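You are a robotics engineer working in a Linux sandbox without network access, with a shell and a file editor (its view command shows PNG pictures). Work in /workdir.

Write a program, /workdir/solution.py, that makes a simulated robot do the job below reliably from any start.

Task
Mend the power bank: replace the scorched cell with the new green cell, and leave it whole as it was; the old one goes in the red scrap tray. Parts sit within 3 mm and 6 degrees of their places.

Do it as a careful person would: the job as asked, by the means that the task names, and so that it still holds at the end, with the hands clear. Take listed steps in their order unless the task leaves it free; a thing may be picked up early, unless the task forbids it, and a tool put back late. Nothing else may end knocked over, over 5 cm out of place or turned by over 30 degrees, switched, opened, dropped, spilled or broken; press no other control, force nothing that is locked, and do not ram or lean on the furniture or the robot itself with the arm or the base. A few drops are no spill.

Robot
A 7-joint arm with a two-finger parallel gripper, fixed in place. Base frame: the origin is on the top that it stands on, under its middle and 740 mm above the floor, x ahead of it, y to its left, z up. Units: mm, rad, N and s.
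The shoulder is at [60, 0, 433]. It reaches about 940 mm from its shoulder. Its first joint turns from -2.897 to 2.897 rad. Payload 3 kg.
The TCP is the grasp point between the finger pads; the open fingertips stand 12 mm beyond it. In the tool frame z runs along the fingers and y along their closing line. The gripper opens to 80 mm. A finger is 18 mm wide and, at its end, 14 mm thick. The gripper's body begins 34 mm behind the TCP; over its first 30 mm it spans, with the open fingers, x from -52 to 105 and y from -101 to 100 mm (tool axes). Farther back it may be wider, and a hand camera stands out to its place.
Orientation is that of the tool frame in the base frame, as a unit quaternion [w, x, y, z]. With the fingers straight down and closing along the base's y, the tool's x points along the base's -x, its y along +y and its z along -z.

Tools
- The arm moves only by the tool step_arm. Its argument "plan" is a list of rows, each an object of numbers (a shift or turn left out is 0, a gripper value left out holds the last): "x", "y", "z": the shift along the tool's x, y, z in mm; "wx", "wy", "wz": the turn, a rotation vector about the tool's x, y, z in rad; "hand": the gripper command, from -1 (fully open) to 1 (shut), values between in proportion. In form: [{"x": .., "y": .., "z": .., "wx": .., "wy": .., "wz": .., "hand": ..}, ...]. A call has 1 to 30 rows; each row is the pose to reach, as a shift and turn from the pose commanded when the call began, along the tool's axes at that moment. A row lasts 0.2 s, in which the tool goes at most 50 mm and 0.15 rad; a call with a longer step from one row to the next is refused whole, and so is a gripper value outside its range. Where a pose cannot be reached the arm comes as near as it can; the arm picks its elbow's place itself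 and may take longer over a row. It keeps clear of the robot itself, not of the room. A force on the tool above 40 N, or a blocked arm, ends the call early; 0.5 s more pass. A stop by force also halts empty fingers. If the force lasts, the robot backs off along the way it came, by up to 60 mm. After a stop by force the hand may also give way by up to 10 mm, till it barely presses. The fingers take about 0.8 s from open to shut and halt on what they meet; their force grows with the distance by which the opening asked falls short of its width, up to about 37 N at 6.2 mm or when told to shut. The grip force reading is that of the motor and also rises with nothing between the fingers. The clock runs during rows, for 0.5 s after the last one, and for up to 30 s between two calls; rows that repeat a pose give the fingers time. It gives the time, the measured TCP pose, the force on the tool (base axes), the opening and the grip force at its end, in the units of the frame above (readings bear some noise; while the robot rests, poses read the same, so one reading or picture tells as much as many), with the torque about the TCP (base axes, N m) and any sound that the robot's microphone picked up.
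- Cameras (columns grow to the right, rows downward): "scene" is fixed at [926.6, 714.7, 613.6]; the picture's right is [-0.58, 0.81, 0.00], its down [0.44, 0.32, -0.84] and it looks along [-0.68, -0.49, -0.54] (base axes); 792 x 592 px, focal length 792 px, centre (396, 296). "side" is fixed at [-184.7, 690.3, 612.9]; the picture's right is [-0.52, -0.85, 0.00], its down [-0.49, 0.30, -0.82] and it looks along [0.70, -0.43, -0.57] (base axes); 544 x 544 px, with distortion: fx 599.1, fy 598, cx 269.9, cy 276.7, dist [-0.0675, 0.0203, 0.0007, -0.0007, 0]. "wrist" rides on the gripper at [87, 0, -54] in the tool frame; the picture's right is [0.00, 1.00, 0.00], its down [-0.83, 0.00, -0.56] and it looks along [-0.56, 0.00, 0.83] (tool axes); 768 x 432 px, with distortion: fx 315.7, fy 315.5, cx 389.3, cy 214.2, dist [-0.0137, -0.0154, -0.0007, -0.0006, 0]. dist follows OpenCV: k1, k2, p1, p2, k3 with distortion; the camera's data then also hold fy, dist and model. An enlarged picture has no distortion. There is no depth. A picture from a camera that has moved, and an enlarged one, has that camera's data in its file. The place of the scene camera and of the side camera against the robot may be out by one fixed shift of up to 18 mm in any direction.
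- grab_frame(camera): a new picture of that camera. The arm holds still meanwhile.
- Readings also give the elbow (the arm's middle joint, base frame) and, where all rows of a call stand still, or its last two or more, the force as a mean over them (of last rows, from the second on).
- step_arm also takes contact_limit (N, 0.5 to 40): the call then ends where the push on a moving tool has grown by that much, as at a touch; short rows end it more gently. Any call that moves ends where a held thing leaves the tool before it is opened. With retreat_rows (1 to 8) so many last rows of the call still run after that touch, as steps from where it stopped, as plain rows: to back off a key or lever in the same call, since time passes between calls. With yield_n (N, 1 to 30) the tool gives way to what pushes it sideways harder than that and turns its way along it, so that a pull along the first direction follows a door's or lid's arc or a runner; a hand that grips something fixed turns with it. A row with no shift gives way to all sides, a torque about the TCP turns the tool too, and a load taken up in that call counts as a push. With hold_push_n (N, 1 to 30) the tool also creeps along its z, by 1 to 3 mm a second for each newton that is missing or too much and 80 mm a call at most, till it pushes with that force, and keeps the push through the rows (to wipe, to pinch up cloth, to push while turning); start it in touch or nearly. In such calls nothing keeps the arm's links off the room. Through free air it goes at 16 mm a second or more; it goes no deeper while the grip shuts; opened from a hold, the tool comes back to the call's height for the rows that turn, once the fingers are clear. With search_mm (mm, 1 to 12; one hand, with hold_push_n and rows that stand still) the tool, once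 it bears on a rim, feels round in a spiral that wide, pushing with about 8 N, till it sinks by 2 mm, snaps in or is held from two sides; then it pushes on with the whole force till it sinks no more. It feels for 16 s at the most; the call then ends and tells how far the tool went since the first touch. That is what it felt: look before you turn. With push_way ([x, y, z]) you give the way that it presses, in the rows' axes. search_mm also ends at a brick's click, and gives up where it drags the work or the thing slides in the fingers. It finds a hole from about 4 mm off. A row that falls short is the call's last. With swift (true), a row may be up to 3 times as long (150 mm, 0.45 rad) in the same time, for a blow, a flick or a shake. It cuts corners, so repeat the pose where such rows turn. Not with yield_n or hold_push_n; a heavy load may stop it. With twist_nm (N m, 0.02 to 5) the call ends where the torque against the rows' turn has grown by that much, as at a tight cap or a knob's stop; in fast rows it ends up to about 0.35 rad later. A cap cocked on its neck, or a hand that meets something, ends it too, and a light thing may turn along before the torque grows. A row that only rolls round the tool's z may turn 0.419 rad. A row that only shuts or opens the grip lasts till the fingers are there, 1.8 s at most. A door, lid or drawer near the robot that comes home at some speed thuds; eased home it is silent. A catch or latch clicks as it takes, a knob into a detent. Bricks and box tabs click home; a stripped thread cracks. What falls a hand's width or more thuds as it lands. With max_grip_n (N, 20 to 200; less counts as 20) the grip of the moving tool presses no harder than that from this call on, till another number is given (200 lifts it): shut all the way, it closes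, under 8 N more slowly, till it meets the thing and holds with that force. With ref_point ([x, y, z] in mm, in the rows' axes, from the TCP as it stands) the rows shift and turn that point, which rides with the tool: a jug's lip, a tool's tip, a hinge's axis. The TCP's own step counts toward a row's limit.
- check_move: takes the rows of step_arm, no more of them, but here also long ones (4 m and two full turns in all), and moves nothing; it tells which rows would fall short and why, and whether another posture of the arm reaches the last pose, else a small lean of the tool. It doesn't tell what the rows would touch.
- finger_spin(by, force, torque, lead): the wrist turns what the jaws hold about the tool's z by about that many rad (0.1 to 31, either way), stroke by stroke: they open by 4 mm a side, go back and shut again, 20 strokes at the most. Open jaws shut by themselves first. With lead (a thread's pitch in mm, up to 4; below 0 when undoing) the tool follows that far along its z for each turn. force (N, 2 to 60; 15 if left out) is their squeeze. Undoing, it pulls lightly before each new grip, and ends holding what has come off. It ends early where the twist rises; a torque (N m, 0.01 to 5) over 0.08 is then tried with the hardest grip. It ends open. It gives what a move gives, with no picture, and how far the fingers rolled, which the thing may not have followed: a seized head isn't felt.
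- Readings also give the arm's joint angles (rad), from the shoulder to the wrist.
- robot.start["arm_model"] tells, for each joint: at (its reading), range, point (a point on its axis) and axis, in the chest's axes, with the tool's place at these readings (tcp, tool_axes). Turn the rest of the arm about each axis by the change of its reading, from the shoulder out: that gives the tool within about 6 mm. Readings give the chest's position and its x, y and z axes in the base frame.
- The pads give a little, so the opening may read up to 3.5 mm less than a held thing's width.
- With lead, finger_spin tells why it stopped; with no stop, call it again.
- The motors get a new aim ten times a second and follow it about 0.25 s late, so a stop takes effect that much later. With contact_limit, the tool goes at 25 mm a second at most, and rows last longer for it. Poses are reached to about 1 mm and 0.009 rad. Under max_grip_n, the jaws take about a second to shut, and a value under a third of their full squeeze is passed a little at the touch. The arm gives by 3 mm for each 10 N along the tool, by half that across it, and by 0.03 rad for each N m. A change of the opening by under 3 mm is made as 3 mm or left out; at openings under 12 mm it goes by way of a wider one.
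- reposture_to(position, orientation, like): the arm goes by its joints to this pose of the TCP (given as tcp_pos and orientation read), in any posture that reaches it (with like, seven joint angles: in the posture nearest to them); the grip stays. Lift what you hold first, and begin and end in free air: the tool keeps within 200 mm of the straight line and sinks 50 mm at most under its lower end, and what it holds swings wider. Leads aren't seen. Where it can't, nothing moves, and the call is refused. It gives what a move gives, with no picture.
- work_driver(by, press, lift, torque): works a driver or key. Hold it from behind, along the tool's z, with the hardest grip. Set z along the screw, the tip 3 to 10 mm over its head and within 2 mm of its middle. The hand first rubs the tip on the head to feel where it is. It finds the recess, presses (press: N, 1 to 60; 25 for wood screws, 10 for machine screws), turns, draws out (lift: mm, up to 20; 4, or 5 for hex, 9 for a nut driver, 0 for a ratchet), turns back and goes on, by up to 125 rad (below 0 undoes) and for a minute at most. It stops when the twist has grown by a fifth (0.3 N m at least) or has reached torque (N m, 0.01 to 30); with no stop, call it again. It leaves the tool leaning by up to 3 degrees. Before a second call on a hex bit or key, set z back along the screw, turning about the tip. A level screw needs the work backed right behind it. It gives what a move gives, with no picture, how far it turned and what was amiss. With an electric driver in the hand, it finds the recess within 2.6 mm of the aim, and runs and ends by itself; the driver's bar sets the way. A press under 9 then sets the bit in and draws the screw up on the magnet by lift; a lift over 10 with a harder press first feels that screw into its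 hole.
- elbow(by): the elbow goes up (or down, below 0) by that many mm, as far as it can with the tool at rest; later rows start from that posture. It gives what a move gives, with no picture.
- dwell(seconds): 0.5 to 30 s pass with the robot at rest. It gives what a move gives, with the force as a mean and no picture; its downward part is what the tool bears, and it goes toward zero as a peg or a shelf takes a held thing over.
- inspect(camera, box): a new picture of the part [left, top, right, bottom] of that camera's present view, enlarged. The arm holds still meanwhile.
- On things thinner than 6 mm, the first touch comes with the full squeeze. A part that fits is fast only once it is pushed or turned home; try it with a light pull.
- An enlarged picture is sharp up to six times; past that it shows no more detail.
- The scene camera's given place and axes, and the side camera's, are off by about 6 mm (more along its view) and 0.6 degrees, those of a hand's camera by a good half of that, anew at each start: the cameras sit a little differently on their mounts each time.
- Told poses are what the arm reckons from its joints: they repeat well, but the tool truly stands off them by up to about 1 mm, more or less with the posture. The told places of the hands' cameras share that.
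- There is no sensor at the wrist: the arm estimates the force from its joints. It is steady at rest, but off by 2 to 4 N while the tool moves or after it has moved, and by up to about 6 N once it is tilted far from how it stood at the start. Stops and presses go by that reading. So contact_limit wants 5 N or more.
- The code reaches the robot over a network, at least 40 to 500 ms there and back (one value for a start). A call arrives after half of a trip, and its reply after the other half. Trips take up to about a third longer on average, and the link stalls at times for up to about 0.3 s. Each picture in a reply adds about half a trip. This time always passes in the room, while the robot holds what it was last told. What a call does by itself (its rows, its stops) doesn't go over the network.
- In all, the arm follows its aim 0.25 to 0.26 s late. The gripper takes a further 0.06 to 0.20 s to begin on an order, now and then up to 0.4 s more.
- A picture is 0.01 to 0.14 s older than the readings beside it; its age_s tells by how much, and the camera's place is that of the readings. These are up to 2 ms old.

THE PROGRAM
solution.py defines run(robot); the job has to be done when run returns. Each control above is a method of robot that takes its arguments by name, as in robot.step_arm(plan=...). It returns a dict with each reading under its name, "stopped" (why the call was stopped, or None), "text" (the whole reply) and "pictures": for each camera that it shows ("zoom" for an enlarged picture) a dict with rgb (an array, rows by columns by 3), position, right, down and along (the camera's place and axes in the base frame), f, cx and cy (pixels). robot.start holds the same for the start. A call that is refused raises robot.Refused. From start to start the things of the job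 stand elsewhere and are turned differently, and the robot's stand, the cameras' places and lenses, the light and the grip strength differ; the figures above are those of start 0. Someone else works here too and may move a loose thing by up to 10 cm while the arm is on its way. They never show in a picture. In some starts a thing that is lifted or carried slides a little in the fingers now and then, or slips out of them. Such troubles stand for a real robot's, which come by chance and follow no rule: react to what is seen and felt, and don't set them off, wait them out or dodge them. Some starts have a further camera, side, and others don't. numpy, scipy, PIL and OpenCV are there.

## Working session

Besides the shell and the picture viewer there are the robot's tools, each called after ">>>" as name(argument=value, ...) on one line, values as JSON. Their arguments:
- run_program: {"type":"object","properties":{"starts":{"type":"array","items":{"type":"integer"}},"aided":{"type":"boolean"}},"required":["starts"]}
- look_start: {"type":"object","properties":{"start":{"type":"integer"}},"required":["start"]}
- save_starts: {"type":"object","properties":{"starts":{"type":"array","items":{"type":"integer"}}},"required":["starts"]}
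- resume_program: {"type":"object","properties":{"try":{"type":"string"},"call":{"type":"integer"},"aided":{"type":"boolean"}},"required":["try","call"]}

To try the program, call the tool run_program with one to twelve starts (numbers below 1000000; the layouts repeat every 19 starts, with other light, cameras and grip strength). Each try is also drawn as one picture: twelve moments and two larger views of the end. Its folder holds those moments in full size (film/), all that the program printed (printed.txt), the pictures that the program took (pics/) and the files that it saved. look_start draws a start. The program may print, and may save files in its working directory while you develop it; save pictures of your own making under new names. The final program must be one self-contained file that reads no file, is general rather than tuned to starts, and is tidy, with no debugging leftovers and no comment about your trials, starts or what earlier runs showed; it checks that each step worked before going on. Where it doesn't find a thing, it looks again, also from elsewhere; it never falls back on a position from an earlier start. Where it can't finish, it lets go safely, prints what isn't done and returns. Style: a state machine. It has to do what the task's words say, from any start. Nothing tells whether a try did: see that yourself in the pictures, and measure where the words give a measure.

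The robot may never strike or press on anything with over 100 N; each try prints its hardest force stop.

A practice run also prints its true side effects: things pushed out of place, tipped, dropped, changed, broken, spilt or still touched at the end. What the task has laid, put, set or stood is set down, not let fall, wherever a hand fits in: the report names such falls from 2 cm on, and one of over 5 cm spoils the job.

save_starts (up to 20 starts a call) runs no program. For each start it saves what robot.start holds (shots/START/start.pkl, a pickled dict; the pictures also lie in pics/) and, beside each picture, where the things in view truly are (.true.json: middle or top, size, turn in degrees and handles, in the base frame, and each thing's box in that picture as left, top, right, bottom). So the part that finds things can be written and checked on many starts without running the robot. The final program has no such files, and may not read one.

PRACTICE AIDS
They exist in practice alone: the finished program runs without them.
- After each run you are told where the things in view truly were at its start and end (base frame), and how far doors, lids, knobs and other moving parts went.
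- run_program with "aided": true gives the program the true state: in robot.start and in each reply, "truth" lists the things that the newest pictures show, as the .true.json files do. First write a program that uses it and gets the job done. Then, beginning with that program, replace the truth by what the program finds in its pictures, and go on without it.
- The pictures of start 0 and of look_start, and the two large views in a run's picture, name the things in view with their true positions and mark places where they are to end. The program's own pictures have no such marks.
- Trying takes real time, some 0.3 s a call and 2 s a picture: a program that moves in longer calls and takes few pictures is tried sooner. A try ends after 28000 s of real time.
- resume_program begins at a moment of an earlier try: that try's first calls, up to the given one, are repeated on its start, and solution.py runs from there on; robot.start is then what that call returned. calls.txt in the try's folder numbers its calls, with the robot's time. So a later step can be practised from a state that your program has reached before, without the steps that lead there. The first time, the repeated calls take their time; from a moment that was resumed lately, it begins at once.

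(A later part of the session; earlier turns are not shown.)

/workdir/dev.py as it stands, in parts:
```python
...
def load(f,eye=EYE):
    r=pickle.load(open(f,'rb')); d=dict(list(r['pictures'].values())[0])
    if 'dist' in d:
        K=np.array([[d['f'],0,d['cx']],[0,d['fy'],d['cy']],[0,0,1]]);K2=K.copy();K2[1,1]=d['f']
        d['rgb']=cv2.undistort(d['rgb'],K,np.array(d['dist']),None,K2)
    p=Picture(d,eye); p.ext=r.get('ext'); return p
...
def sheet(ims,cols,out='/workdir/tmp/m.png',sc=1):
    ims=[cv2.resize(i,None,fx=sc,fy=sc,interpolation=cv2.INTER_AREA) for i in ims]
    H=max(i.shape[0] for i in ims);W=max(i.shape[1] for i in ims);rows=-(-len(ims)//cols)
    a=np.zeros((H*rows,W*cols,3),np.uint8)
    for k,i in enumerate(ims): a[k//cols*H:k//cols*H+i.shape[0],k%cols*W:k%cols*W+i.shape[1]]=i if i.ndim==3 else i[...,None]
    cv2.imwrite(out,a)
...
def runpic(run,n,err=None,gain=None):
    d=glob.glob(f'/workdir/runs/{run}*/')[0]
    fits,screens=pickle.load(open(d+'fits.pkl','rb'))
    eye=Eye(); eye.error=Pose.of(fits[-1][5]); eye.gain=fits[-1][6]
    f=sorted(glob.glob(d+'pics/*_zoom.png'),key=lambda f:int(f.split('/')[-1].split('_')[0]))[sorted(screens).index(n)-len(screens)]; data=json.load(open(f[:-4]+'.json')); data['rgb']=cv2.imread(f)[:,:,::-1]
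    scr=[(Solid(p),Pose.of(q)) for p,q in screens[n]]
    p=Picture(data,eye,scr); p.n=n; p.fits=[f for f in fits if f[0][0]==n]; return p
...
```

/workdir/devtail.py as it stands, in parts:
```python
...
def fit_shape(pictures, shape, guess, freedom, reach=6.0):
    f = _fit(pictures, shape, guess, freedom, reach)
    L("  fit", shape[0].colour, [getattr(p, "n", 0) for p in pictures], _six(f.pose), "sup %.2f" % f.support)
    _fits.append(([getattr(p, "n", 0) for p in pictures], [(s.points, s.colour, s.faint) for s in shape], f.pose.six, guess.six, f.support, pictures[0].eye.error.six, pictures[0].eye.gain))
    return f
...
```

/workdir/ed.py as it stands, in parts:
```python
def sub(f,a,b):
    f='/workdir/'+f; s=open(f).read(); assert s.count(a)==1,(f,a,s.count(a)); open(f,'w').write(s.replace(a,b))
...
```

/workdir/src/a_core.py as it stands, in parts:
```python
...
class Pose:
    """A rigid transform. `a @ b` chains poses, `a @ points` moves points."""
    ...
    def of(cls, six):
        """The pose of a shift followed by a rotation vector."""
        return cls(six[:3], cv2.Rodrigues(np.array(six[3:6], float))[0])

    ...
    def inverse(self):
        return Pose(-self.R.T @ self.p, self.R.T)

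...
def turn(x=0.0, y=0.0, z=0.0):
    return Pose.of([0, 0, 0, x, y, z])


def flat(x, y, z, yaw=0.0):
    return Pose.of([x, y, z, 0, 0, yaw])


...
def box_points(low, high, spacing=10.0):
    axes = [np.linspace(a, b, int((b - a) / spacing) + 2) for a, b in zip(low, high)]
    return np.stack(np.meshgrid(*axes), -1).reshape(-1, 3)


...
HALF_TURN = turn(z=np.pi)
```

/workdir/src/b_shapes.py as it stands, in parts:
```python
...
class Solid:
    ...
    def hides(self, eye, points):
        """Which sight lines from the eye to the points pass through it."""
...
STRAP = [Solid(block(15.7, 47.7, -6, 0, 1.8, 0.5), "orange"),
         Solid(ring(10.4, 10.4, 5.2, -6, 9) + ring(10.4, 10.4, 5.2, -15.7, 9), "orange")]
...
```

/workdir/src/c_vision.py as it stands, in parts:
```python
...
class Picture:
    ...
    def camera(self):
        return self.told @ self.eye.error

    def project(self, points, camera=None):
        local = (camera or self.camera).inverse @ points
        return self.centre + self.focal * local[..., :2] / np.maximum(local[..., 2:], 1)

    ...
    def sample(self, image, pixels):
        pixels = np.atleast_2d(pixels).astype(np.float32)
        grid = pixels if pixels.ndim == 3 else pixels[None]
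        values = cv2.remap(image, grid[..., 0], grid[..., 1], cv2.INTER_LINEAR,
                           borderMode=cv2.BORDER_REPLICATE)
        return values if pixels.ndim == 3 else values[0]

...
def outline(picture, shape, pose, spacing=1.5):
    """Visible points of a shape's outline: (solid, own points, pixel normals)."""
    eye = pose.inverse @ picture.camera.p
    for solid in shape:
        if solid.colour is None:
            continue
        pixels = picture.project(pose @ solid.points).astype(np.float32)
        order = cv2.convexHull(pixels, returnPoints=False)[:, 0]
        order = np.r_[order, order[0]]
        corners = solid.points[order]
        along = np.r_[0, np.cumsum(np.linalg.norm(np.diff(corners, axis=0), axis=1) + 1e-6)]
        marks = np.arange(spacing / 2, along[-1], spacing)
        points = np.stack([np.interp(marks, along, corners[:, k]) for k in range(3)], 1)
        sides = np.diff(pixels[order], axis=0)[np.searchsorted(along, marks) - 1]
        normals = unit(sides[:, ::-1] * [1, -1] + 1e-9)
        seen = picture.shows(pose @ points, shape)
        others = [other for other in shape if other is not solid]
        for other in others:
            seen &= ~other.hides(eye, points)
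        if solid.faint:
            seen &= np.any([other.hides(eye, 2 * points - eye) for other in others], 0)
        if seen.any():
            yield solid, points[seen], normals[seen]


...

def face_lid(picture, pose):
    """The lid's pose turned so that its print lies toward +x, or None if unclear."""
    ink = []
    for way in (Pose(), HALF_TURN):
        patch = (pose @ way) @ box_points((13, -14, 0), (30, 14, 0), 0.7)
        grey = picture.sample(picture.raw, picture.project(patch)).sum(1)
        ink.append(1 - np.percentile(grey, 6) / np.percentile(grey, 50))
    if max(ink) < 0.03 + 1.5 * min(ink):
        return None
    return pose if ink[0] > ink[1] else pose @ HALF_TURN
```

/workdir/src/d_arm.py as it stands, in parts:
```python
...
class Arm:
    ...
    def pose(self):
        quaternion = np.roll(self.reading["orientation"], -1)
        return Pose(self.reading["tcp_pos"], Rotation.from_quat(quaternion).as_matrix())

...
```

```bash
cd /workdir && sed -n 320,620p src/f_job.py; cat devtail.py; cat dev.py | head -80; ls runs | tail -8
```

```text
            except (Setback, self.robot.Refused) as trouble:
                print(f"While {self.STEPS[state]}: {trouble}.")
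                self.back_off()
        self.withdraw()
        if state == "done":
            print("The power bank is mended and the scorched cell is in the scrap tray.")
        else:
            names = list(self.STEPS)
            print("Not done:", "; ".join(self.STEPS[name] for name in names[names.index(state):]))

    def back_off(self):
        """After a setback: rise clear of everything, keeping what is held."""
        arm = self.arm
        lowest = (arm.pose @ self.hand_points())[:, 2].min()
        if lowest < 70:
            with suppress(Setback, self.robot.Refused):
                arm.follow(arm.pose @ Pose([0, 0, -min(70 - lowest, 25)]) + UP * max(45 - lowest, 0))

    def withdraw(self):
        """Set down whatever is still held, and take the hand away."""
        arm = self.arm
        for _ in range(3):
            with suppress(Setback, self.robot.Refused):
                if arm.load:
                    self.park()
                break
            self.back_off()
        with suppress(Setback, self.robot.Refused):
            if arm.load:
                arm.feel(-UP * arm.pose.p[2], 7, 5)
                self.let_go(min(arm.width + 10, WIDE_OPEN))
            arm.follow(arm.aim.at_height(max(arm.aim.p[2], 220)))

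    # The states, in their order.

    def survey(self):
        """Find the closed bank and which way it points."""
        arm = self.arm
        arm.jaws(WIDE_OPEN)
        for rough in self.sightings():
            self.view(rough.p, 250, polar(rough)[1], 0.45)
            picture = arm.look().balance()
            for guess in spot_closed_bank(picture)[:1]:
                picture = arm.look(self.surroundings(self.lid, guess, 20))
                fit = fit_shape([picture], LID, guess, [10, 10, 5, 0, 0, 0.2], 12)
                lid = face_lid(picture, fit.pose)
                if fit.support > 0.5 and lid:
                    self.board = self.bank = lid @ LID_HOME.inverse
                    self.lid.pose = lid
                    return "calibrate"
        raise Setback("no power bank is in sight")

    def sightings(self):
        """Rough places of the lid: from the fixed cameras, then from a sweep of the hand's."""
        for name in ("scene", "side"):
            if name in self.robot.start["pictures"]:
                data = self.robot.grab_frame(camera=name)["pictures"][name]
                yield from spot_closed_bank(Picture(data, Eye()).balance())[:1]
        for bearing in np.radians([30, -30, 80, -80]):
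            target = np.r_[SHOULDER + 450 * np.array([np.cos(bearing), np.sin(bearing)]), 0]
            self.view(target, 480, bearing, 0.45)
            yield from spot_closed_bank(self.arm.look().balance())[:1]

    def calibrate(self):
        """Fit the hand camera's error and the bank's pose to views from all round."""
        pictures, bearing = [], polar(self.bank)[1]
        for twist, pitch, sidestep, distance in CALIBRATION_VIEWS:
            yaw = bearing + np.pi / 4 + twist
            target = (self.bank @ LID_HOME).p + turn(z=yaw) @ [0, sidestep, 0]
            self.view(target, distance, yaw, pitch)
            pictures.append(self.arm.look(self.bank @ box_points((-85, -50, MAT), (85, 50, 50), 200)))
        fit = Fit(self.bank, 0)
        for shape, reach in [(CLOSED_BANK[2:3], 22), (CLOSED_BANK, 6), (CLOSED_BANK, 2)]:
            fit = fit_shape(pictures, shape, fit.pose,
                            [8, 8, 6, 0, 0, 0.05, 5, 5, 5, 0.01, 0.01, 0.01], reach)
        if fit.support < 0.6:
            self.arm.eye.error = Pose()
            self.find_bank()
            raise Setback("the views of the bank don't agree")
        self.board = self.bank = fit.pose
        for part in (self.lid, self.strap):
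            part.pose = self.bank @ part.home
        return "take_stock"

    def take_stock(self):
        """Make sure of the new cell and the tray before the bank is opened."""
        for picture in self.overviews():
            for part in (self.new, self.tray):
                if part.pose is None:
                    fits = self.candidates([picture], part, self.board, (380, 240), 2.0)
                    if fits and fits[0].support > 0.5:
                        part.pose = fits[0].pose
            if self.new.pose is not None and self.tray.pose is not None:
                return "remove_lid"
        for part in (self.new, self.tray):
            self.find(part)
        return "remove_lid"

    def remove_lid(self):
        self.remove(self.lid, LID_CLEAR)
        return "read_bay"

    def read_bay(self):
        """The scorched cell is the one that is not green."""
        self.view(self.bank @ [5, 0, 45], 170)
        bank = self.sight_bank()
        picture = self.arm.look(bank @ VISE[0].points)
        wrapper = box_points((-18, -6, 7), (0, 6, 7), 1.5)
        green = [picture.sample(picture.colour("green"), picture.project(bank @ seat @ wrapper)).mean()
                 for seat in SEATS]
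        if abs(green[0] - green[1]) < 0.15:
            raise Setback("the cells look alike")
        self.old.home = self.new.home = SEATS[int(np.argmin(green))]
        for part in (self.old, self.strap):
            part.pose, part.views = self.bank @ part.home, [picture]
        return "remove_strap"

    def remove_strap(self):
        self.remove(self.strap, STRAP_CLEAR)
        return "scrap_old_cell"

    def remove(self, part, height):
        """Pull a part off the bank and park it."""
        if not self.arm.load:
            if not part.views:
                self.find(part)
            if self.is_home(part):
                self.pull_off(part, height)
            else:
                self.find_bank()
                self.find(part)
                if self.is_home(part):
                    raise Setback("the vise has been moved")
                if not self.over_bank(part):
                    return
                self.take(part)
        self.park()
        self.confirm(part)

    def pull_off(self, part, height):
        """Lift the lid or strap out of its catch, noting just where it sat."""
        arm = self.arm
        part.grip = self.approach(part, [grip for grip in part.grips if grip.cost == 0])
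        self.confirm(part)
        self.grasp(part, part.grip)
        self.measure_hold()
        arm.offset[1] = arm.hold.p[1]
        seated = arm.pose @ arm.hold
        seated = seated @ Pose([(seated.inverse @ part.pose).p[0] / 2, 0, 0])
        self.lift(height)
        home = self.sight_bank().inverse @ seated
        if np.linalg.norm(home.p - part.home.p) < 2.5 and home.tilt < 0.025:
            part.home = home

    def scrap_old_cell(self):
        arm, old = self.arm, self.old
        self.find(self.tray)
        if not arm.load:
            if not old.views:
                if self.tray_is_filled():
                    return "final_check" if self.is_home(self.lid) else "insert_new_cell"
                self.find(old)
            if self.is_home(old):
                self.draw_old_cell()
            else:
                self.take(old)
        middle = self.tray.pose @ [0, 0, TRAY_FLOOR + CELL_RADIUS]
        poses = sorted((flat(*middle, self.tray.pose.yaw + yaw) for yaw in (0, np.pi)),
                       key=lambda pose: abs(polar(pose @ arm.hold.inverse)[2] - polar(arm.aim)[2]))
        pose = next((pose for pose in poses if self.carry(pose, 34)), None)
        if pose is None:
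            raise Setback("the scrap tray is out of reach")
        self.confirm(self.tray)
        if span(self.tray.pose.p, middle) > 6:
            raise Setback("the scrap tray has been moved")
        self.set_down(pose, old.width + 9)
        return "scrap_old_cell"

    def tray_is_filled(self):
        """Whether the picture just taken of the tray shows a cell on its floor."""
        tray, picture = self.tray.pose, self.tray.views[0]
        height = tray.p[2] + TRAY_FLOOR + CELL_RADIUS
        plan = Plan([picture], flat(*tray.p, tray.yaw), (54, 32), height, 1.0)
        inside = (np.abs(tray.inverse @ plan.points)[..., :2] < [46, 24]).all(2)
        for _, guess in plan.spot(SCRAP, inside):
            fit = fit_shape([picture], SCRAP, guess @ Pose([-5, 0, 0]), [8, 8, 4, 0, 0.1, 0.2], 8)
            if fit.support > 0.5 and abs(fit.pose.p[2] - height) < 10:
                self.old.pose = fit.pose
                return True
        return False

    def draw_old_cell(self):
        """Take the scorched cell out of its seat, after feeling how deep it lies."""
        arm, old = self.arm, self.old
        old.pose = self.bank @ old.home
        grip = self.approach(old, bay_grips(old.home))
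        self.new.grip = max(self.new.grips[:2], key=lambda other: other.pose.R[0, 0] * grip.pose.R[0, 0])
        old.pose = self.sight_bank() @ old.home
        touch = self.grasp_pose(old, grip) @ Pose([0, 0, -BAY_DEPTH - CELL_RADIUS])
        arm.jaws(0)
        arm.follow(touch @ Pose([0, 0, -6]))
        if arm.feel(touch.R[:, 2] * 12, 5, 1.0):
            arm.offset[2] -= np.clip((touch.inverse @ arm.pose).p[2], -3, 3)
        arm.follow(touch @ Pose([0, 0, -7]))
        self.grasp(old, grip)
        self.lift(22)

    def insert_new_cell(self):
        arm, new = self.arm, self.new
        if not arm.load:
            self.find(new)
            if self.is_home(new, 8) and self.cells_match():
                return "fit_strap"
            self.take(new)
        seat = new.home @ lean(new.home)
        if self.fits_bay() and self.carry(self.bank @ seat, 26) and self.fits_bay():
            tool = self.sight_bank() @ seat @ arm.hold.inverse
            too_deep = max(FINGERTIP + arm.offset[2] - arm.hold.p[2] - BAY_DEPTH, 0)
            arm.follow(tool + UP * 16)
            arm.feel(-UP * (16 - too_deep), 5)
            self.let_go(BAY_OPENING)
        else:
            self.park()
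        return "insert_new_cell"

    def cells_match(self):
        """Whether the new cell lies as the sound one does, seen from aslant."""
        new = self.new
        self.view(new.pose.p, 130, pitch=0.0)
        picture = self.arm.look(self.bank @ box_points((-25, -32, 35), (55, 32, 55), 100))
        ends = np.array([[-30, 0, 0], [30, 0, 0]])
        errors = {}
        for seat in SEATS:
            fit = fit_shape([picture], new.shape, self.bank @ seat, [3, 3, 3, 0, 0.1, 0.1], 5)
            errors[seat] = fit.pose @ ends - (self.bank @ seat) @ ends
            if fit.support < 0.5:
                return False
        return np.linalg.norm(np.subtract(*errors.values()), axis=1).max() < 2.5

    def fits_bay(self):
        """Whether the cell is so held that the fingers pass the clips and the post."""
        hold = self.arm.hold
        return abs(hold.R[0, 0]) > 0.992 and abs(hold.inverse.p[0] - BAY_GRIP_X) < 7

    def fit_strap(self):
        self.refit(self.strap, STRAP_CLEAR, 11)
        return "fit_lid"

    def fit_lid(self):
        self.refit(self.lid, LID_CLEAR, 22)
        return "final_check"

    def refit(self, part, height, free):
        """Put a part back and press it till it snaps. Till `free` over its place it meets nothing."""
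        arm = self.arm
        if not arm.load:
            self.find(part)
            if not self.is_home(part):
                self.take(part)
        if arm.load:
            if arm.hold.R[2, 2] > -0.97 or not self.carry(self.bank @ part.home, height):
                self.park()
                raise Setback(f"the {part.name} has to be gripped anew")
            bank = self.sight_bank()
            for nudge in NUDGES:
                tool = bank @ Pose([*nudge, 0]) @ part.home @ arm.hold.inverse
                arm.follow(tool + UP * free)
                arm.feel(-UP * (free + 4), 7)
                if arm.pose.p[2] < tool.p[2] + 3:
                    break
                arm.follow(arm.pose.at_height(tool.p[2] + free))
                self.measure_hold()
            else:
                raise Setback(f"the {part.name} catches on the way down")
            arm.feel(-UP * 15, 24, 1.0)
            self.let_go(part.width + 12)
            self.confirm(part)
        if not arm.snapped:
            self.press_home(part)
        self.find(part)
        if not self.is_home(part, 2.5):
            raise Setback(f"the {part.name} is not in its place")

    def final_check(self):
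        self.find(self.tray)
        if not self.tray_is_filled():
            self.old.views = []
            return "scrap_old_cell"
        self.find(self.lid)
        return "done" if self.is_home(self.lid) else "fit_lid"


def run(robot):
    Job(robot).run()


# ---- dev instrumentation (not part of the final program)
import functools, pickle, traceback, time as _time
np.set_printoptions(suppress=True, precision=2, linewidth=200)
_log = open("log.txt", "w"); _n = [0]; _job = [None]
def L(*a):
    print(f"[{_n[0]}]", *a, file=_log, flush=True)
def _six(p):
    j = _job[0]
    if j is not None and j.board is not None: p = j.board.inverse @ p
    return np.r_[p.p, np.degrees(Rotation.from_matrix(p.R).as_euler("xyz"))].round(2).tolist()
DROPS = {}; HAZARD = 0.05; SALT = 0; STOP_AFTER = None
_dropped = Counter(); _rng = [None]
def _drop_row(k):
    part = _job[0].arm.load
    if part is None or "contact_limit" in k or "hand" in k["plan"][0] or len(k["plan"]) < 2: return None
    if _dropped[part.name] >= DROPS.get(part.name, 0): return None
    moved = np.linalg.norm(np.diff([[0, 0, 0]] + [[q["x"], q["y"], q["z"]] for q in k["plan"]], axis=0), axis=1)
    for row, d in enumerate(moved):
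        if d > 5 and _rng[0].random() < HAZARD * d / 20:
            _dropped[part.name] += 1
            return row
class _Robot:
    def __init__(s, r): s.r = r; s.start = r.start; s.Refused = r.Refused
    def __getattr__(s, name):
        f = getattr(s.r, name)
        def call(**k):
            _n[0] += 1
            row = _drop_row(k) if name == "step_arm" else None
            if row is None: r = f(**k)
            else:
                arm = _job[0].arm; plan = [dict(q) for q in k["plan"][:row + 3]]
                plan += [dict(plan[-1]) for _ in range(row + 3 - len(plan))]
                for q in plan[row:]: q["hand"] = float(1 - 2 * min(arm.width + 14, 80) / 80)
                f(plan=plan); r = dict(f(plan=[{"hand": 1.0}])); r["stopped"] = "injected"
                L("DROP", arm.load.name, "row", row, "of", len(k["plan"]))
            if name == "step_arm":
                extra = [x[:150] for x in r["text"].split("\n") if not x.startswith(("time_s", "tcp_pos", "orientation", "contact_force", "torque", "grip_w", "grasp_f", "joint a", "elbow", "chest", "joints allow", "mean f", "stops so"))]
                L("   step", len(k["plan"]), {a: b for a, b in k.items() if a != "plan"} or "", "t", r["time_s"], r["tcp_pos"], "F", r["contact_force"], "T", r["torque"], "w", r["grip_width"], extra or "")
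            elif name == "check_move" and "short" in r["text"]: L("   check", r["text"][:150])
            tr = {t["name"]: (t.get("centre"), t["yaw"], t.get("tilt")) for t in r.get("truth") or [] if t["name"] not in ("blue job board", "power bank leaflet", "red scrap tray")}
            if name == "inspect":
                new = {a: b for a, b in tr.items() if _seen.get(a) != b}; _seen.update(tr)
                if new: L("   TRUTH", new)
            return r
        return call
_fit = fit_shape
def fit_shape(pictures, shape, guess, freedom, reach=6.0):
    f = _fit(pictures, shape, guess, freedom, reach)
    L("  fit", shape[0].colour, [getattr(p, "n", 0) for p in pictures], _six(f.pose), "sup %.2f" % f.support)
    _fits.append(([getattr(p, "n", 0) for p in pictures], [(s.points, s.colour, s.faint) for s in shape], f.pose.six, guess.six, f.support, pictures[0].eye.error.six, pictures[0].eye.gain))
    return f
_seen = {}; _fits = []; _screens = {}
_look = Arm.look
def _look2(self, points=None):
    p = _look(self, points); p.n = _n[0]
    _screens[p.n] = [(s.points, q.six) for s, q in p.screens]
    return p
Arm.look = _look2
def _trace(cls, name):
    f = getattr(cls, name)
    @functools.wraps(f)
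    def g(self, *a, **k):
        L(name.upper() if name in Job.STEPS else " " + name, *[x.name for x in a if isinstance(x, Part)])
        try: r = f(self, *a, **k)
        except Setback as e:
            if name in Job.STEPS: L("SETBACK", e)
            raise
        if name == "measure_hold": L("  hold", self.arm.hold.p.round(2), np.degrees(Rotation.from_matrix((self.arm.hold @ HAND_DOWN).R).as_euler("xyz")))
        if name == "calibrate": L("  cal", self.arm.eye.error.six * [1, 1, 1, 1e3, 1e3, 1e3], self.bank.p, np.degrees(self.bank.yaw), self.arm.eye.gain)
        if name == "draw_old_cell": L("  offset", self.arm.offset, "side", self.old.home.p[1])
        if name == "pull_off": L("  home", a[0].home.six.round(3))
        if name in ("tray_is_filled", "cells_match"): L("  " + name + " ->", r)
        if name == "approach": L("  grip", r.pose.six.round(2), np.round(r[1:], 2))
        if name == "find": L("  found", a[0].name, _six(a[0].pose))
        if name == "carry": L("  carry ->", r, _six(a[0]))
        return r
    setattr(cls, name, g)
for _k in list(Job.STEPS) + ["measure_hold", "draw_old_cell", "approach", "grasp", "take", "park", "find", "confirm", "sight_bank", "pull_off", "tray_is_filled", "cells_match", "set_down", "back_off", "find_bank", "press_home", "study", "carry", "drag"]:
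    if hasattr(Job, _k): _trace(Job, _k)
def run(robot):
    j = _job[0] = Job(_Robot(robot))
    _rng[0] = np.random.default_rng([SALT, int(robot.start["pictures"]["wrist"]["rgb"].sum())])
    try: j.run()
    except Exception: L(traceback.format_exc()); print(traceback.format_exc()[-600:])
    pickle.dump((_fits, _screens), open("fits.pkl", "wb"))
import pickle,sys,glob,json
from scipy.optimize import least_squares
exec(''.join(open(f).read() for f in sorted(glob.glob('/workdir/src/[a-y]_*.py'))))
np.set_printoptions(suppress=True,precision=3,linewidth=160)
EYE=Eye(); EYE.gain=np.array([.9136,1,1.105]); EYE.error=Pose.of([-1.008,2.18,-2.19,.0001,.0068,-.0058])
def load(f,eye=EYE):
    r=pickle.load(open(f,'rb')); d=dict(list(r['pictures'].values())[0])
    if 'dist' in d:
        K=np.array([[d['f'],0,d['cx']],[0,d['fy'],d['cy']],[0,0,1]]);K2=K.copy();K2[1,1]=d['f']
        d['rgb']=cv2.undistort(d['rgb'],K,np.array(d['dist']),None,K2)
    p=Picture(d,eye); p.ext=r.get('ext'); return p
def draw(p,shape,pose,im=None,sc=1):
    if im is None: im=cv2.resize(np.clip(p.raw,0,255).astype(np.uint8)[:,:,::-1],None,fx=sc,fy=sc,interpolation=cv2.INTER_CUBIC).copy()
    for e in find_edges(p,shape,pose,1.5):
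        uv=p.project(pose@e.points); err=((uv-e.pixels)*e.normals).sum(1)/e.scale
        for u,f,er in zip(uv,e.found,err):
            cv2.circle(im,tuple(int(round((x+.5)*sc-.5)) for x in u),1,(0,255,0) if f and abs(er)<.3 else (0,255,255) if f and abs(er)<.6 else (255,0,255),-1)
    return im
def sheet(ims,cols,out='/workdir/tmp/m.png',sc=1):
    ims=[cv2.resize(i,None,fx=sc,fy=sc,interpolation=cv2.INTER_AREA) for i in ims]
    H=max(i.shape[0] for i in ims);W=max(i.shape[1] for i in ims);rows=-(-len(ims)//cols)
    a=np.zeros((H*rows,W*cols,3),np.uint8)
    for k,i in enumerate(ims): a[k//cols*H:k//cols*H+i.shape[0],k%cols*W:k%cols*W+i.shape[1]]=i if i.ndim==3 else i[...,None]
    cv2.imwrite(out,a)
def shapefit(pics,make,par,pose,freedom,it=4,reach=(3,2,1,1)):
    """fit shape parameters + pose"""
    par=np.array(par,float); p0=par.copy(); free=np.flatnonzero(freedom)
    for w in reach:
        sh=make(par); E=[e for p in pics for e in find_edges(p,sh,pose,w)]
        # attach each edge point to its solid's support function
        def res(v):
            six=np.zeros(6); six[free]=v[:len(free)]; P=pose@Pose.of(six); s=make(v[len(free):]); out=[]
            for e,k in zip(E,K):
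                uv=e.picture.project(P@s[k].points)
                out.append((((uv@e.normals.T).max(0)-(e.pixels*e.normals).sum(1))/e.scale)[e.found])
            return np.r_[np.concatenate(out),(v[len(free):]-p0)*.05]
        K=[sh.index(s) for p in pics for s,_,_ in outline(p,sh,pose)]
        s=least_squares(res,np.r_[np.zeros(len(free)),par],loss='cauchy',f_scale=w/5,diff_step=None,x_scale='jac',max_nfev=15)
        six=np.zeros(6); six[free]=s.x[:len(free)]; pose=pose@Pose.of(six); par=s.x[len(free):]
    return par,pose,np.median(np.abs(s.fun))
def runpic(run,n,err=None,gain=None):
    d=glob.glob(f'/workdir/runs/{run}*/')[0]
    fits,screens=pickle.load(open(d+'fits.pkl','rb'))
    eye=Eye(); eye.error=Pose.of(fits[-1][5]); eye.gain=fits[-1][6]
    f=sorted(glob.glob(d+'pics/*_zoom.png'),key=lambda f:int(f.split('/')[-1].split('_')[0]))[sorted(screens).index(n)-len(screens)]; data=json.load(open(f[:-4]+'.json')); data['rgb']=cv2.imread(f)[:,:,::-1]
    scr=[(Solid(p),Pose.of(q)) for p,q in screens[n]]
    p=Picture(data,eye,scr); p.n=n; p.fits=[f for f in fits if f[0][0]==n]; return p
def showfits(run,ns,cols=3,sc=.66):
    ims=[]
    for n in ns:
        p=runpic(run,n); p.screens=p.screens[:2]
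        if p.fits:
            f=max(p.fits,key=lambda f:f[4]); im=draw(p,[Solid(*a) for a in f[1]],Pose.of(f[2]))
        else: im=np.clip(p.raw,0,255).astype(np.uint8)[:,:,::-1].copy()
        cv2.putText(im,str(n),(5,25),0,.9,(0,255,255),2); ims.append(im)
    sheet(ims,cols,sc=sc)
021_start18
021_start3
021_start7
021_start8
021_start9
022_start0
023_start0
023_start1
```

```bash
cd /workdir && grep -v "   step" runs/023_start0/log.txt | cut -c1-200 | awk 'NR>=60' | grep -v "  fit " | head -120
```

```text
[60] REMOVE_STRAP
[60]  pull_off strap
[60]  approach strap
[62]   grip [0.   0.   3.6  0.   3.14 0.  ] [47. 60.  0.]
[62]  confirm strap
[63]  grasp strap
[69]  measure_hold
[70]   hold [-0.29  1.07  3.81] [0.18 0.61 0.04]
[72]  measure_hold
[73]    TRUTH {'cell strap': ([506.0, 280.0, 72.0], -180.0, 0)}
[73]   hold [-0.16  1.03  3.76] [0.21 0.65 0.07]
[73]  sight_bank
[74]   home [29.93  0.09 60.45  0.    0.01  0.01]
[74]  park
[74]  carry
[76] DROP strap row 4 of 9
[76] SETBACK the strap has left the fingers
[76]  back_off
[77] REMOVE_STRAP
[77]  find strap
[77]  study strap
[80]    TRUTH {'cell strap': ([373.0, 275.0, 14.0], 3.0, 180)}
[84]   found strap [-101.58, -4.78, 13.46, -5.54, -0.09, 2.81]
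[84]  find_bank
[87]  find strap
[87]  study strap
[94]   found strap [-101.55, -5.16, 12.36, -0.26, 5.51, 2.88]
[94] SCRAP_OLD_CELL
[94]  find scrap tray
[94]  study scrap tray
[97]   found scrap tray [-184.8, 85.05, 6.0, 0.0, 0.0, 0.02]
[97]  draw_old_cell
[97]  approach scorched cell
[99]   grip [-4.    3.48  8.62 -0.    3.08 -0.6 ] [17.  22.5  1.5]
[99]  sight_bank
[103]  grasp scorched cell
[113]  measure_hold
[114]    TRUTH {'scorched cell': ([490.0, 295.0, 67.0], -180.0, 3)}
[114]   hold [-3.42  1.15  9.21] [0.   0.04 0.1 ]
[114]   offset [0.   1.07 0.56] side 15.55
[114]  carry
[116] DROP scorched cell row 3 of 13
[116] SETBACK the scorched cell has left the fingers
[116]  back_off
[117] SCRAP_OLD_CELL
[117]  find scrap tray
[117]  study scrap tray
[120]   found scrap tray [-185.16, 84.93, 6.0, 0.0, 0.0, 0.04]
[120]  tray_is_filled
[120]   tray_is_filled -> False
[120]  find scorched cell
[120]  study scorched cell
[123]    TRUTH {'scorched cell': ([472.0, 411.0, 15.0], 180.0, 75)}
[127]   found scorched cell [-2.87, 130.62, 15.22, 0.0, 0.0, -0.29]
[127]  take scorched cell
[127]  approach scorched cell
[129]   grip [-4.    0.    7.    3.14  0.    0.  ] [17. 32.  0.]
[129]  confirm scorched cell
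[130]  grasp scorched cell
[138]  measure_hold
[139]    TRUTH {'scorched cell': ([471.0, 412.0, 52.0], 180.0, 77)}
[139]   hold [ 2.64 -0.84  8.22] [   0.      0.15 -179.97]
[139]  carry
[141]  measure_hold
[142]    TRUTH {'scorched cell': ([291.0, 365.0, 54.0], -180.0, 77)}
[142]   hold [ 3.13 -0.55  8.12] [   0.      0.01 -179.9 ]
[142]   carry -> True [-185.16, 84.93, 19.2, 0.0, 0.0, 0.04]
[142]  confirm scrap tray
[143]  set_down
[149] SCRAP_OLD_CELL
[149]  find scrap tray
[149]  study scrap tray
[152]    TRUTH {'scorched cell': ([290.0, 366.0, 19.0], -180.0, 75)}
[152]   found scrap tray [-185.03, 85.02, 6.0, 0.0, 0.0, 0.03]
[152]  tray_is_filled
[152]   tray_is_filled -> True
[152] INSERT_NEW_CELL
[152]  find new cell
[152]  study new cell
[155]   found new cell [-239.8, 1.81, 15.22, 0.0, 0.0, -7.02]
[155]  take new cell
[155]  approach new cell
[158]   grip [-4.    0.    7.    0.    3.14  0.  ] [17. 32.  0.]
[158]  confirm new cell
[159]  grasp new cell
[167]  measure_hold
[168]    TRUTH {'green cell': ([235.0, 282.0, 52.0], 173.0, 0)}
[168]   hold [-4.16  0.92  8.44] [0.   0.02 0.4 ]
[168]  carry
[170] DROP new cell row 4 of 17
[170] SETBACK the new cell has left the fingers
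[170]  back_off
[170] INSERT_NEW_CELL
[170]  find new cell
[170]  study new cell
[173]    TRUTH {'green cell': ([280.0, 289.0, 18.0], 172.0, 68)}
[177]   found new cell [-195.07, 9.18, 15.22, 0.0, 0.0, -7.9]
[177]  take new cell
[177]  approach new cell
[179]   grip [0.   0.   7.   0.   3.14 0.  ] [17.  32.   0.2]
[179]  confirm new cell
[180]  grasp new cell
[186] SETBACK the fingers missed the new cell
[186]  back_off
[187] INSERT_NEW_CELL
[187]  find new cell
[187]  study new cell
[190]   found new cell [-194.99, 9.27, 15.22, 0.0, 0.0, -7.7]
[190]  take new cell
[190]  approach new cell
[192]   grip [-20.     0.     8.     0.     3.14   0.  ] [17. 26.  4.]
[192]  confirm new cell
[193]  grasp new cell
[201]  measure_hold
[202]    TRUTH {'green cell': ([280.0, 290.0, 56.0], 172.0, 69)}
[202]   hold [-18.09   0.84   6.41] [ 0.   -0.23  0.2 ]
[202]  park
[202]  carry
[204]  measure_hold
[205]    TRUTH {'green cell': ([440.0, 376.0, 53.0], 135.0, 68)}
```

```bash
cd /workdir && cat > tmp/t1.py <<'E'
exec(open('/workdir/dev.py').read())
ims=[]
for n in (81,84,91,94,245,248,275):
    p=runpic('023_start0',n)
    f=max(p.fits,key=lambda f:f[4]) if p.fits else None
    if f is None:
        f=last
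    last=f
    c=p.project(Pose.of(f[2]).p)
    h=int(45*p.focal/np.linalg.norm(p.camera.p-f[2][:3]))
    im=np.clip(p.raw,0,255).astype(np.uint8)[:,:,::-1]
    im=cv2.getRectSubPix(np.ascontiguousarray(im),(2*h,2*h),tuple(map(float,c)))
    ims.append(cv2.resize(im,(360,360),interpolation=cv2.INTER_CUBIC)); print(n,h,p.camera.R[:,2])
sheet(ims,4)
E
python3 tmp/t1.py
```

```text
81 59 [ 0.1    0.005 -0.995]
84 60 [ 0.005  0.477 -0.879]
91 85 [-0.004  0.095 -0.996]
94 85 [ 0.48   0.004 -0.877]
245 85 [ 0.345  0.002 -0.939]
248 85 [-0.004  0.474 -0.881]
275 396 [ 0.55   0.029 -0.835]
```

View /workdir/tmp/m.png

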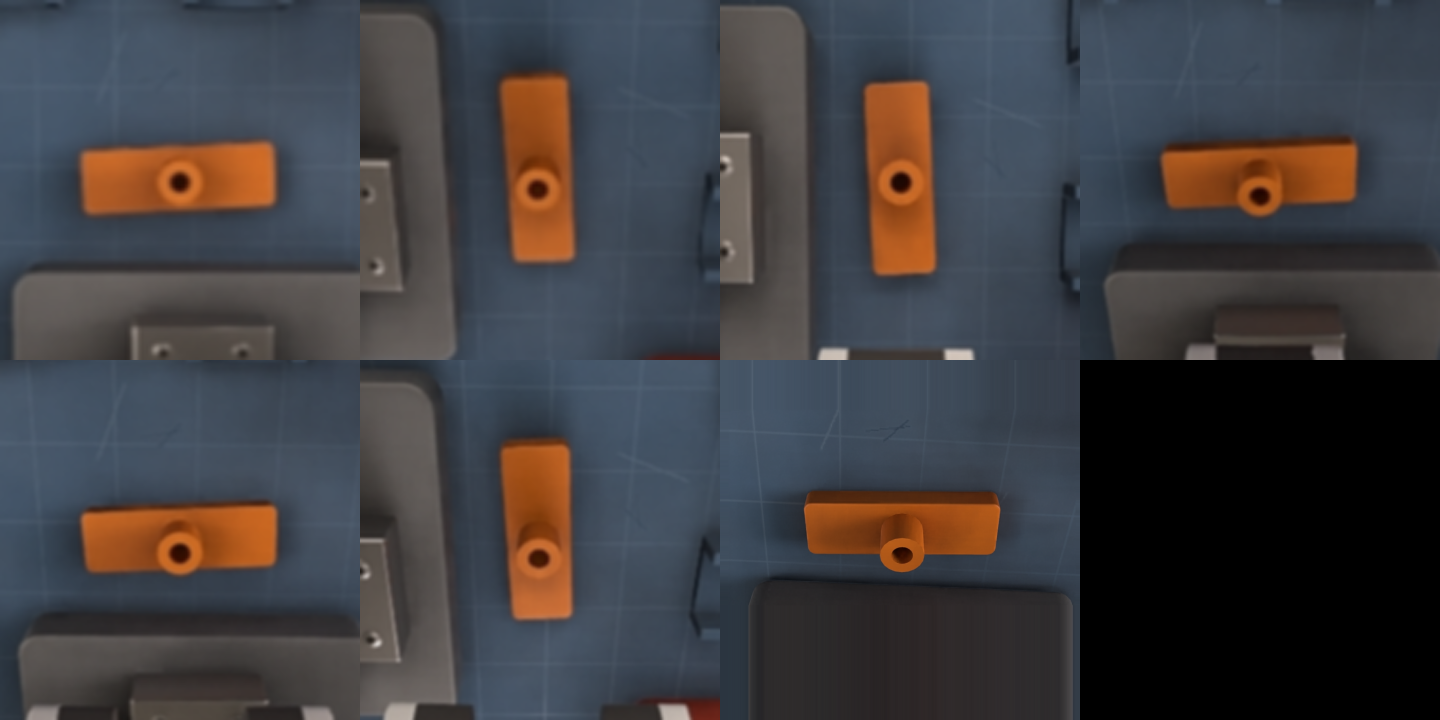

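```bash
cd /workdir && grep -v "   step" runs/023_start0/log.txt | cut -c1-200 | grep -v "  fit " | awk '/^\[205\]/{f=1} f' | head -90; awk '/^\[180\]/{f=1} f' runs/023_start0/log.txt | head -12 | cut -c1-220
```

```text
[205]    TRUTH {'green cell': ([440.0, 376.0, 53.0], 135.0, 68)}
[205]   hold [-17.92   1.02   6.07] [-0.   -0.44  0.27]
[205]   carry -> True [-36.0, 96.0, 15.22, 0.0, 0.0, -45.0]
[205]  set_down
[211] INSERT_NEW_CELL
[211]  find new cell
[211]  study new cell
[214]    TRUTH {'green cell': ([438.0, 376.0, 15.0], 135.0, 74)}
[214]   found new cell [-37.19, 95.79, 15.22, 0.0, 0.0, -44.85]
[214]  take new cell
[214]  approach new cell
[216]   grip [-4.    0.    7.    0.    3.14  0.  ] [17. 32.  0.]
[216]  confirm new cell
[217]  grasp new cell
[225]  measure_hold
[226]    TRUTH {'green cell': ([438.0, 376.0, 53.0], 135.0, 75)}
[226]   hold [-3.9   1.25  8.54] [ 0.    0.14 -0.1 ]
[226]  carry
[228]  measure_hold
[229]    TRUTH {'green cell': ([492.0, 295.0, 72.0], 180.0, 53)}
[229]   hold [-4.41  0.94  7.98] [ 0.    0.37 -0.05]
[229]   carry -> True [16.03, 14.88, 44.4, -22.0, 0.0, 0.04]
[229]  sight_bank
[235] INSERT_NEW_CELL
[235]  find new cell
[235]  study new cell
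[238]    TRUTH {'green cell': ([491.0, 295.0, 45.0], 180.0, 57)}
[238]   found new cell [16.01, 15.13, 44.4, 0.0, 0.0, -0.03]
[238]  cells_match
[241]   cells_match -> True
[241] FIT_STRAP
[241]  find strap
[241]  study strap
[248]   found strap [-101.77, -4.71, 11.53, 0.4, -7.0, 2.85]
[248]  take strap
[248]  approach strap
[248] SETBACK there is no way to grip the strap
[248]  back_off
[249] FIT_STRAP
[249]  find strap
[249]  study strap
[256]   found strap [-101.39, -5.03, 12.17, -0.21, 4.84, 2.93]
[256]  take strap
[256]  approach strap
[256] SETBACK there is no way to grip the strap
[256]  back_off
[257] FIT_STRAP
[257]  find strap
[257]  study strap
[264]   found strap [-101.49, -4.5, 14.21, -6.78, -0.68, 3.01]
[264]  take strap
[264]  approach strap
[264] SETBACK there is no way to grip the strap
[264]  back_off
[265] FIT_STRAP
[265]  find strap
[265]  study strap
[272]   found strap [-99.86, -5.14, 13.41, -0.27, 24.29, 2.78]
[272]  take strap
[272]  approach strap
[274]   grip [-5.88  0.    4.26  0.    2.73  0.  ] [47.   56.    3.32]
[274]  confirm strap
[275] SETBACK the strap is not where it was expected
[275]  back_off
[276] FIT_STRAP
[276]  find strap
[276]  study strap
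[283]   found strap [-101.55, -4.54, 13.68, -6.47, -0.93, 3.14]
[283]  take strap
[283]  approach strap
[283] SETBACK there is no way to grip the strap
[283]  back_off
[284] FIT_STRAP
[284]  find strap
[284]  study strap
[291]   found strap [-99.94, -4.94, 13.11, -0.31, 24.58, 2.78]
[291]  take strap
[291]  approach strap
[293]   grip [-10.03   0.     5.12   0.     2.87   0.  ] [47.   56.    4.04]
[293]  confirm strap
[294]  grasp strap
[302]  measure_hold
[303]    TRUTH {'cell strap': ([373.0, 275.0, 60.0], 3.0, 180)}
[303]   hold [-6.47  0.86  9.71] [-0.26 -8.56  0.18]
[303]  carry
[305] DROP strap row 0 of 9
[305] SETBACK the strap has left the fingers
[305]  back_off
[305] FIT_STRAP
[305]  find strap
[180]   fit green [180] [-193.76, 9.18, 15.22, 0.0, 0.0, -7.68] sup 0.92
[180]  grasp new cell
[181]    step 1  t 225.6 [280.3, 289.1, 66.7] F [0.5, -0.4, -0.5] T [-0.09, -0.03, 0.04] w 32.0 
[182]    step 2  t 226.8 [281.3, 289.2, 40.7] F [0.8, -0.1, 1.0] T [-0.02, 0.03, 0.0] w 32.0 
[183]    step 7 {'contact_limit': 7} t 228.9 [281.4, 289.1, 22.6] F [0.8, 0.4, -0.2] T [-0.24, 0.01, 0.02] w 32.0 
[184]    step 2  t 230.1 [281.6, 289.1, 22.5] F [0.3, -0.7, -0.3] T [-0.08, -0.01, -0.05] w 32.0 
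[185]    step 1  t 231.2 [281.6, 289.1, 22.6] F [0.1, -0.1, -0.3] T [0.23, -0.1, 0.08] w 26.9 
[186]    step 1  t 232.3 [281.6, 289.1, 22.5] F [0.2, -0.5, 1.0] T [-0.13, -0.06, -0.15] w 31.7 
[186] SETBACK the fingers missed the new cell
[186]  back_off
[187]    step 3  t 233.6 [281.5, 289.8, 82.2] F [1.0, -0.1, -1.0] T [-0.12, 0.0, -0.15] w 31.7 
[187] INSERT_NEW_CELL
```

```bash
cd /workdir && cat ed.py && cat > tmp/e1.py <<'E'
exec(open('/workdir/ed.py').read())
sub(V,'''        others = [other for other in shape if other is not solid]
        for other in others:
            seen &= ~other.hides(eye, points)
        if solid.faint:
            seen &= np.any([other.hides(eye, 2 * points - eye) for other in others], 0)
        if seen.any():
            yield solid, points[seen], normals[seen]
''','''        backed = np.zeros(len(points), bool)
        for other in shape:
            if other is not solid:
                seen &= ~other.hides(eye, points)
                if solid.faint or other.colour == solid.colour:
                    backed |= other.hides(eye, 2 * points - eye)
        seen &= backed == solid.faint
        if seen.any():
            yield solid, points[seen], normals[seen]
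''')
sub(V,'''def face_lid(picture, pose):
    """The lid's pose turned so that its print lies toward +x, or None if unclear."""
    ink = []
    for way in (Pose(), HALF_TURN):
        patch = (pose @ way) @ box_points((13, -14, 0), (30, 14, 0), 0.7)
        grey = picture.sample(picture.raw, picture.project(patch)).sum(1)
        ink.append(1 - np.percentile(grey, 6) / np.percentile(grey, 50))
    if''','''def darkness(picture, points, percentile):
    """By what share the darkest of the points are darker than most."""
    grey = picture.sample(picture.raw, picture.project(points)).sum(1) + 1
    return 1 - np.percentile(grey, percentile) / np.median(grey)


def face_lid(picture, pose):
    """The lid's pose turned so that its print lies toward +x, or None if unclear."""
    patch = box_points((13, -14, 0), (30, 14, 0), 0.7)
    ink = [darkness(picture, pose @ way @ patch, 6) for way in (Pose(), HALF_TURN)]
    if''')
E
python3 tmp/e1.py && cat > tmp/t2.py <<'E'
exec(open('/workdir/dev.py').read())
run='023_start0'
fits,_=pickle.load(open(f'runs/{run}/fits.pkl','rb'))
import re
cal=[l for l in open(f'runs/{run}/log.txt') if ' cal ' in l][0]; print(cal)
v=[float(x) for x in re.findall(r'-?\d+\.?\d*',cal.split('cal')[1])]
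board=flat(*v[6:9],np.radians(v[9]))
def six(p):
    p=board.inverse@p; return np.r_[p.p,np.degrees(Rotation.from_matrix(p.R).as_euler('xyz'))].round(1)
for ns in [(81,84),(91,94),(245,248),(275,)]:
    ps=[runpic(run,n) for n in ns]
    for p in ps: p.eye=ps[0].eye
    for post in [Pose(),turn(y=1.45),turn(y=-1.45),turn(y=np.pi),turn(x=.45)]:
        g=board@flat(-101.6,-5,14,0.05)@post@Pose([0,0,7.85])
        f=fit_shape(ps,STRAP,g,[8,8,8,.3,.3,.2],8)
        print(ns,six(f.pose),'%.2f'%f.support,'low %.1f'%(board.inverse@f.pose@np.concatenate([s.points for s in STRAP]))[:,2].min(),[round(darkness(p,f.pose@box_points((-6,-12,0),(6,12,0),1),1),2) for p in ps])
E
python3 tmp/t2.py
```

```text
def sub(f,a,b):
    f='/workdir/'+f; s=open(f).read(); assert s.count(a)==1,(f,a,s.count(a)); open(f,'w').write(s.replace(a,b))
def between(f,a,b,new):
    f='/workdir/'+f; s=open(f).read(); i=s.index(a); j=s.index(b,i) if b else len(s); open(f,'w').write(s[:i]+new+s[j:])
A,B,V,D,E,J,T='src/a_core.py','src/b_shapes.py','src/c_vision.py','src/d_arm.py','src/e_bench.py','src/f_job.py','devtail.py'
[26]   cal [-0.49  2.14 -1.83 -0.52  4.03 -5.02] [475.61 280.67  -0.35] -0.06335200383390727 [1.05 1.14 1.24]

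(81, 84) [-101.6   -4.8   13.5   -5.5   -0.2    2.8] 1.00 low -2.7 [np.float32(0.77), np.float32(0.67)]
(81, 84) [-93.4  -4.7   5.4   0.3  80.4   3.1] 0.53 low -3.3 [np.float32(0.11), np.float32(0.14)]
(81, 84) [-109.    -5.5    5.4  -44.7  -88.9   47.9] 0.53 low -2.8 [np.float32(0.17), np.float32(0.05)]
(81, 84) [-101.5   -5.4    7.1 -174.5    0.3 -177.2] 1.00 low 4.8 [np.float32(0.79), np.float32(0.65)]
(81, 84) [-101.6   -4.8   13.5   -5.4   -0.1    2.8] 1.00 low -2.7 [np.float32(0.77), np.float32(0.67)]
(91, 94) [-101.6   -5.2   12.3   -0.1    5.1    2.9] 0.74 low -3.8 [np.float32(0.84), np.float32(0.78)]
(91, 94) [-93.9  -4.8   5.5  -1.6  83.8   1.2] 0.40 low -3.0 [np.float32(0.23), np.float32(0.8)]
(91, 94) [-106.5   -5.3   13.5   -0.6  -62.     3.4] 0.51 low 1.6 [np.float32(0.35), np.float32(0.5)]
(91, 94) [-101.8   -5.2    5.6  180.    -0.7 -177.1] 0.66 low 5.5 [np.float32(0.84), np.float32(0.46)]
(91, 94) [-101.5   -5.7   14.1    7.1    4.3    3.2] 0.63 low -2.2 [np.float32(0.84), np.float32(0.78)]
(245, 248) [-101.9   -4.7   11.4    0.2   -8.7    2.8] 0.81 low -4.9 [np.float32(0.76), np.float32(0.65)]
(245, 248) [-93.5  -4.5   5.8  -7.6  82.2  -5.1] 0.41 low -3.2 [np.float32(0.72), np.float32(0.18)]
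(245, 248) [-103.5   -4.7   11.3   -0.3  -34.9    3.1] 0.61 low -4.6 [np.float32(0.76), np.float32(0.67)]
(245, 248) [-100.9   -4.7    5.3  179.7    7.8 -177.1] 0.92 low 4.2 [np.float32(0.76), np.float32(0.63)]
(245, 248) [-101.9   -4.7   11.4    0.4   -8.4    2.8] 0.78 low -4.9 [np.float32(0.76), np.float32(0.65)]
(275,) [-101.9   -4.7   12.6   -0.2    0.9    2.8] 0.82 low -3.2 [np.float32(0.65)]
(275,) [-101.4   -4.6   11.6 -175.8   79.1 -173.5] 0.60 low 3.7 [np.float32(0.43)]
(275,) [-108.6   -4.7   14.   -18.1  -81.1   18.8] 0.77 low 4.3 [np.float32(0.37)]
(275,) [-101.9   -4.8    6.1 -179.9   -0.2 -177.1] 0.99 low 6.0 [np.float32(0.37)]
(275,) [-101.9   -4.8   12.5    0.     0.8    3. ] 0.82 low -3.2 [np.float32(0.65)]
```

```bash
cd /workdir && cat > tmp/t3.py <<'E'
exec(open('/workdir/dev.py').read())
for run in ['023_start1','021_start3','021_start8','021_start9','021_start12','021_start15','021_start16','021_start17','020_start1','020_start2','020_start4','020_start5']:
    try: fits,_=pickle.load(open(f'runs/{run}/fits.pkl','rb'))
    except Exception as e: print(run,e); continue
    out=[]
    for f in fits:
        if f[1][0][1]=='orange' and f[4]>.7 and Pose.of(f[2]).tilt<1:
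            try: p=runpic(run+'/..//'+run if 0 else run,f[0][0])
            except Exception as e: continue
            out.append((f[0][0],round(float(darkness(p,Pose.of(f[2])@box_points((-5,-12,0),(5,12,0),1),1)),2)))
    print(run,out[:24])
E
sed -i "s#d=glob.glob(f'/workdir/runs/{run}\*/')\[0\]#d=(glob.glob(f'/workdir/runs/{run}/')+glob.glob(f'/workdir/runs/{run}*/'))[0]#" dev.py; python3 tmp/t3.py
```

```text
023_start1 [(86, 0.05), (93, 0.1), (96, 0.11), (110, 0.02), (110, 0.02), (110, 0.01), (113, 0.02), (114, 0.02), (114, 0.02), (114, 0.02), (114, 0.02), (123, 0.02), (124, 0.01), (124, 0.01), (124, 0.01), (130, 0.04), (139, 0.11), (146, 0.31), (146, 0.31), (146, 0.29), (155, 0.81), (156, 0.77), (156, 0.78), (156, 0.77)]
021_start3 [(63, 0.04), (70, 0.04), (73, 0.04), (77, 0.05), (84, 0.04), (174, 0.04), (177, 0.08), (186, 0.06), (189, 0.03), (197, 0.02), (200, 0.03)]
021_start8 [(63, 0.03), (70, 0.21), (73, 0.21), (77, 0.15), (84, 0.03), (153, 0.05), (156, 0.04), (165, 0.14), (168, 0.15), (176, 0.03), (179, 0.04)]
021_start9 [(63, 0.05), (70, 0.06), (73, 0.09), (77, 0.09), (84, 0.08), (156, 0.05), (169, 0.19), (172, 0.21), (180, 0.08), (183, 0.02)]
021_start12 [(63, 0.04), (70, 0.1), (73, 0.12), (77, 0.07), (84, 0.03), (235, 0.02), (238, 0.05), (247, 0.06), (250, 0.07), (258, 0.03), (261, 0.01)]
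021_start15 [(63, 0.05), (71, 0.08), (74, 0.09), (78, 0.11), (85, 0.03), (171, 0.03), (174, 0.05), (183, 0.1), (186, 0.09), (194, 0.05), (197, 0.03)]
021_start16 [(63, 0.02), (70, 0.11), (73, 0.11), (77, 0.11), (84, 0.03), (150, 0.02), (153, 0.04), (162, 0.1), (165, 0.09), (173, 0.02), (176, 0.02)]
021_start17 [(63, 0.05), (70, 0.05), (73, 0.06), (77, 0.07), (84, 0.06), (177, 0.04), (180, 0.03), (189, 0.07), (192, 0.04), (200, 0.05), (203, 0.03)]
020_start1 [Errno 2] No such file or directory: 'runs/020_start1/fits.pkl'
020_start2 [Errno 2] No such file or directory: 'runs/020_start2/fits.pkl'
020_start4 [(63, 0.05), (70, 0.07), (73, 0.08), (77, 0.18), (84, 0.07), (177, 0.03), (180, 0.08), (189, 0.19), (192, 0.09), (200, 0.04), (203, 0.02)]
020_start5 [(63, 0.03), (70, 0.1), (73, 0.12), (77, 0.09), (84, 0.03), (155, 0.01), (158, 0.04), (167, 0.11), (170, 0.11), (178, 0.03), (181, 0.01)]
```

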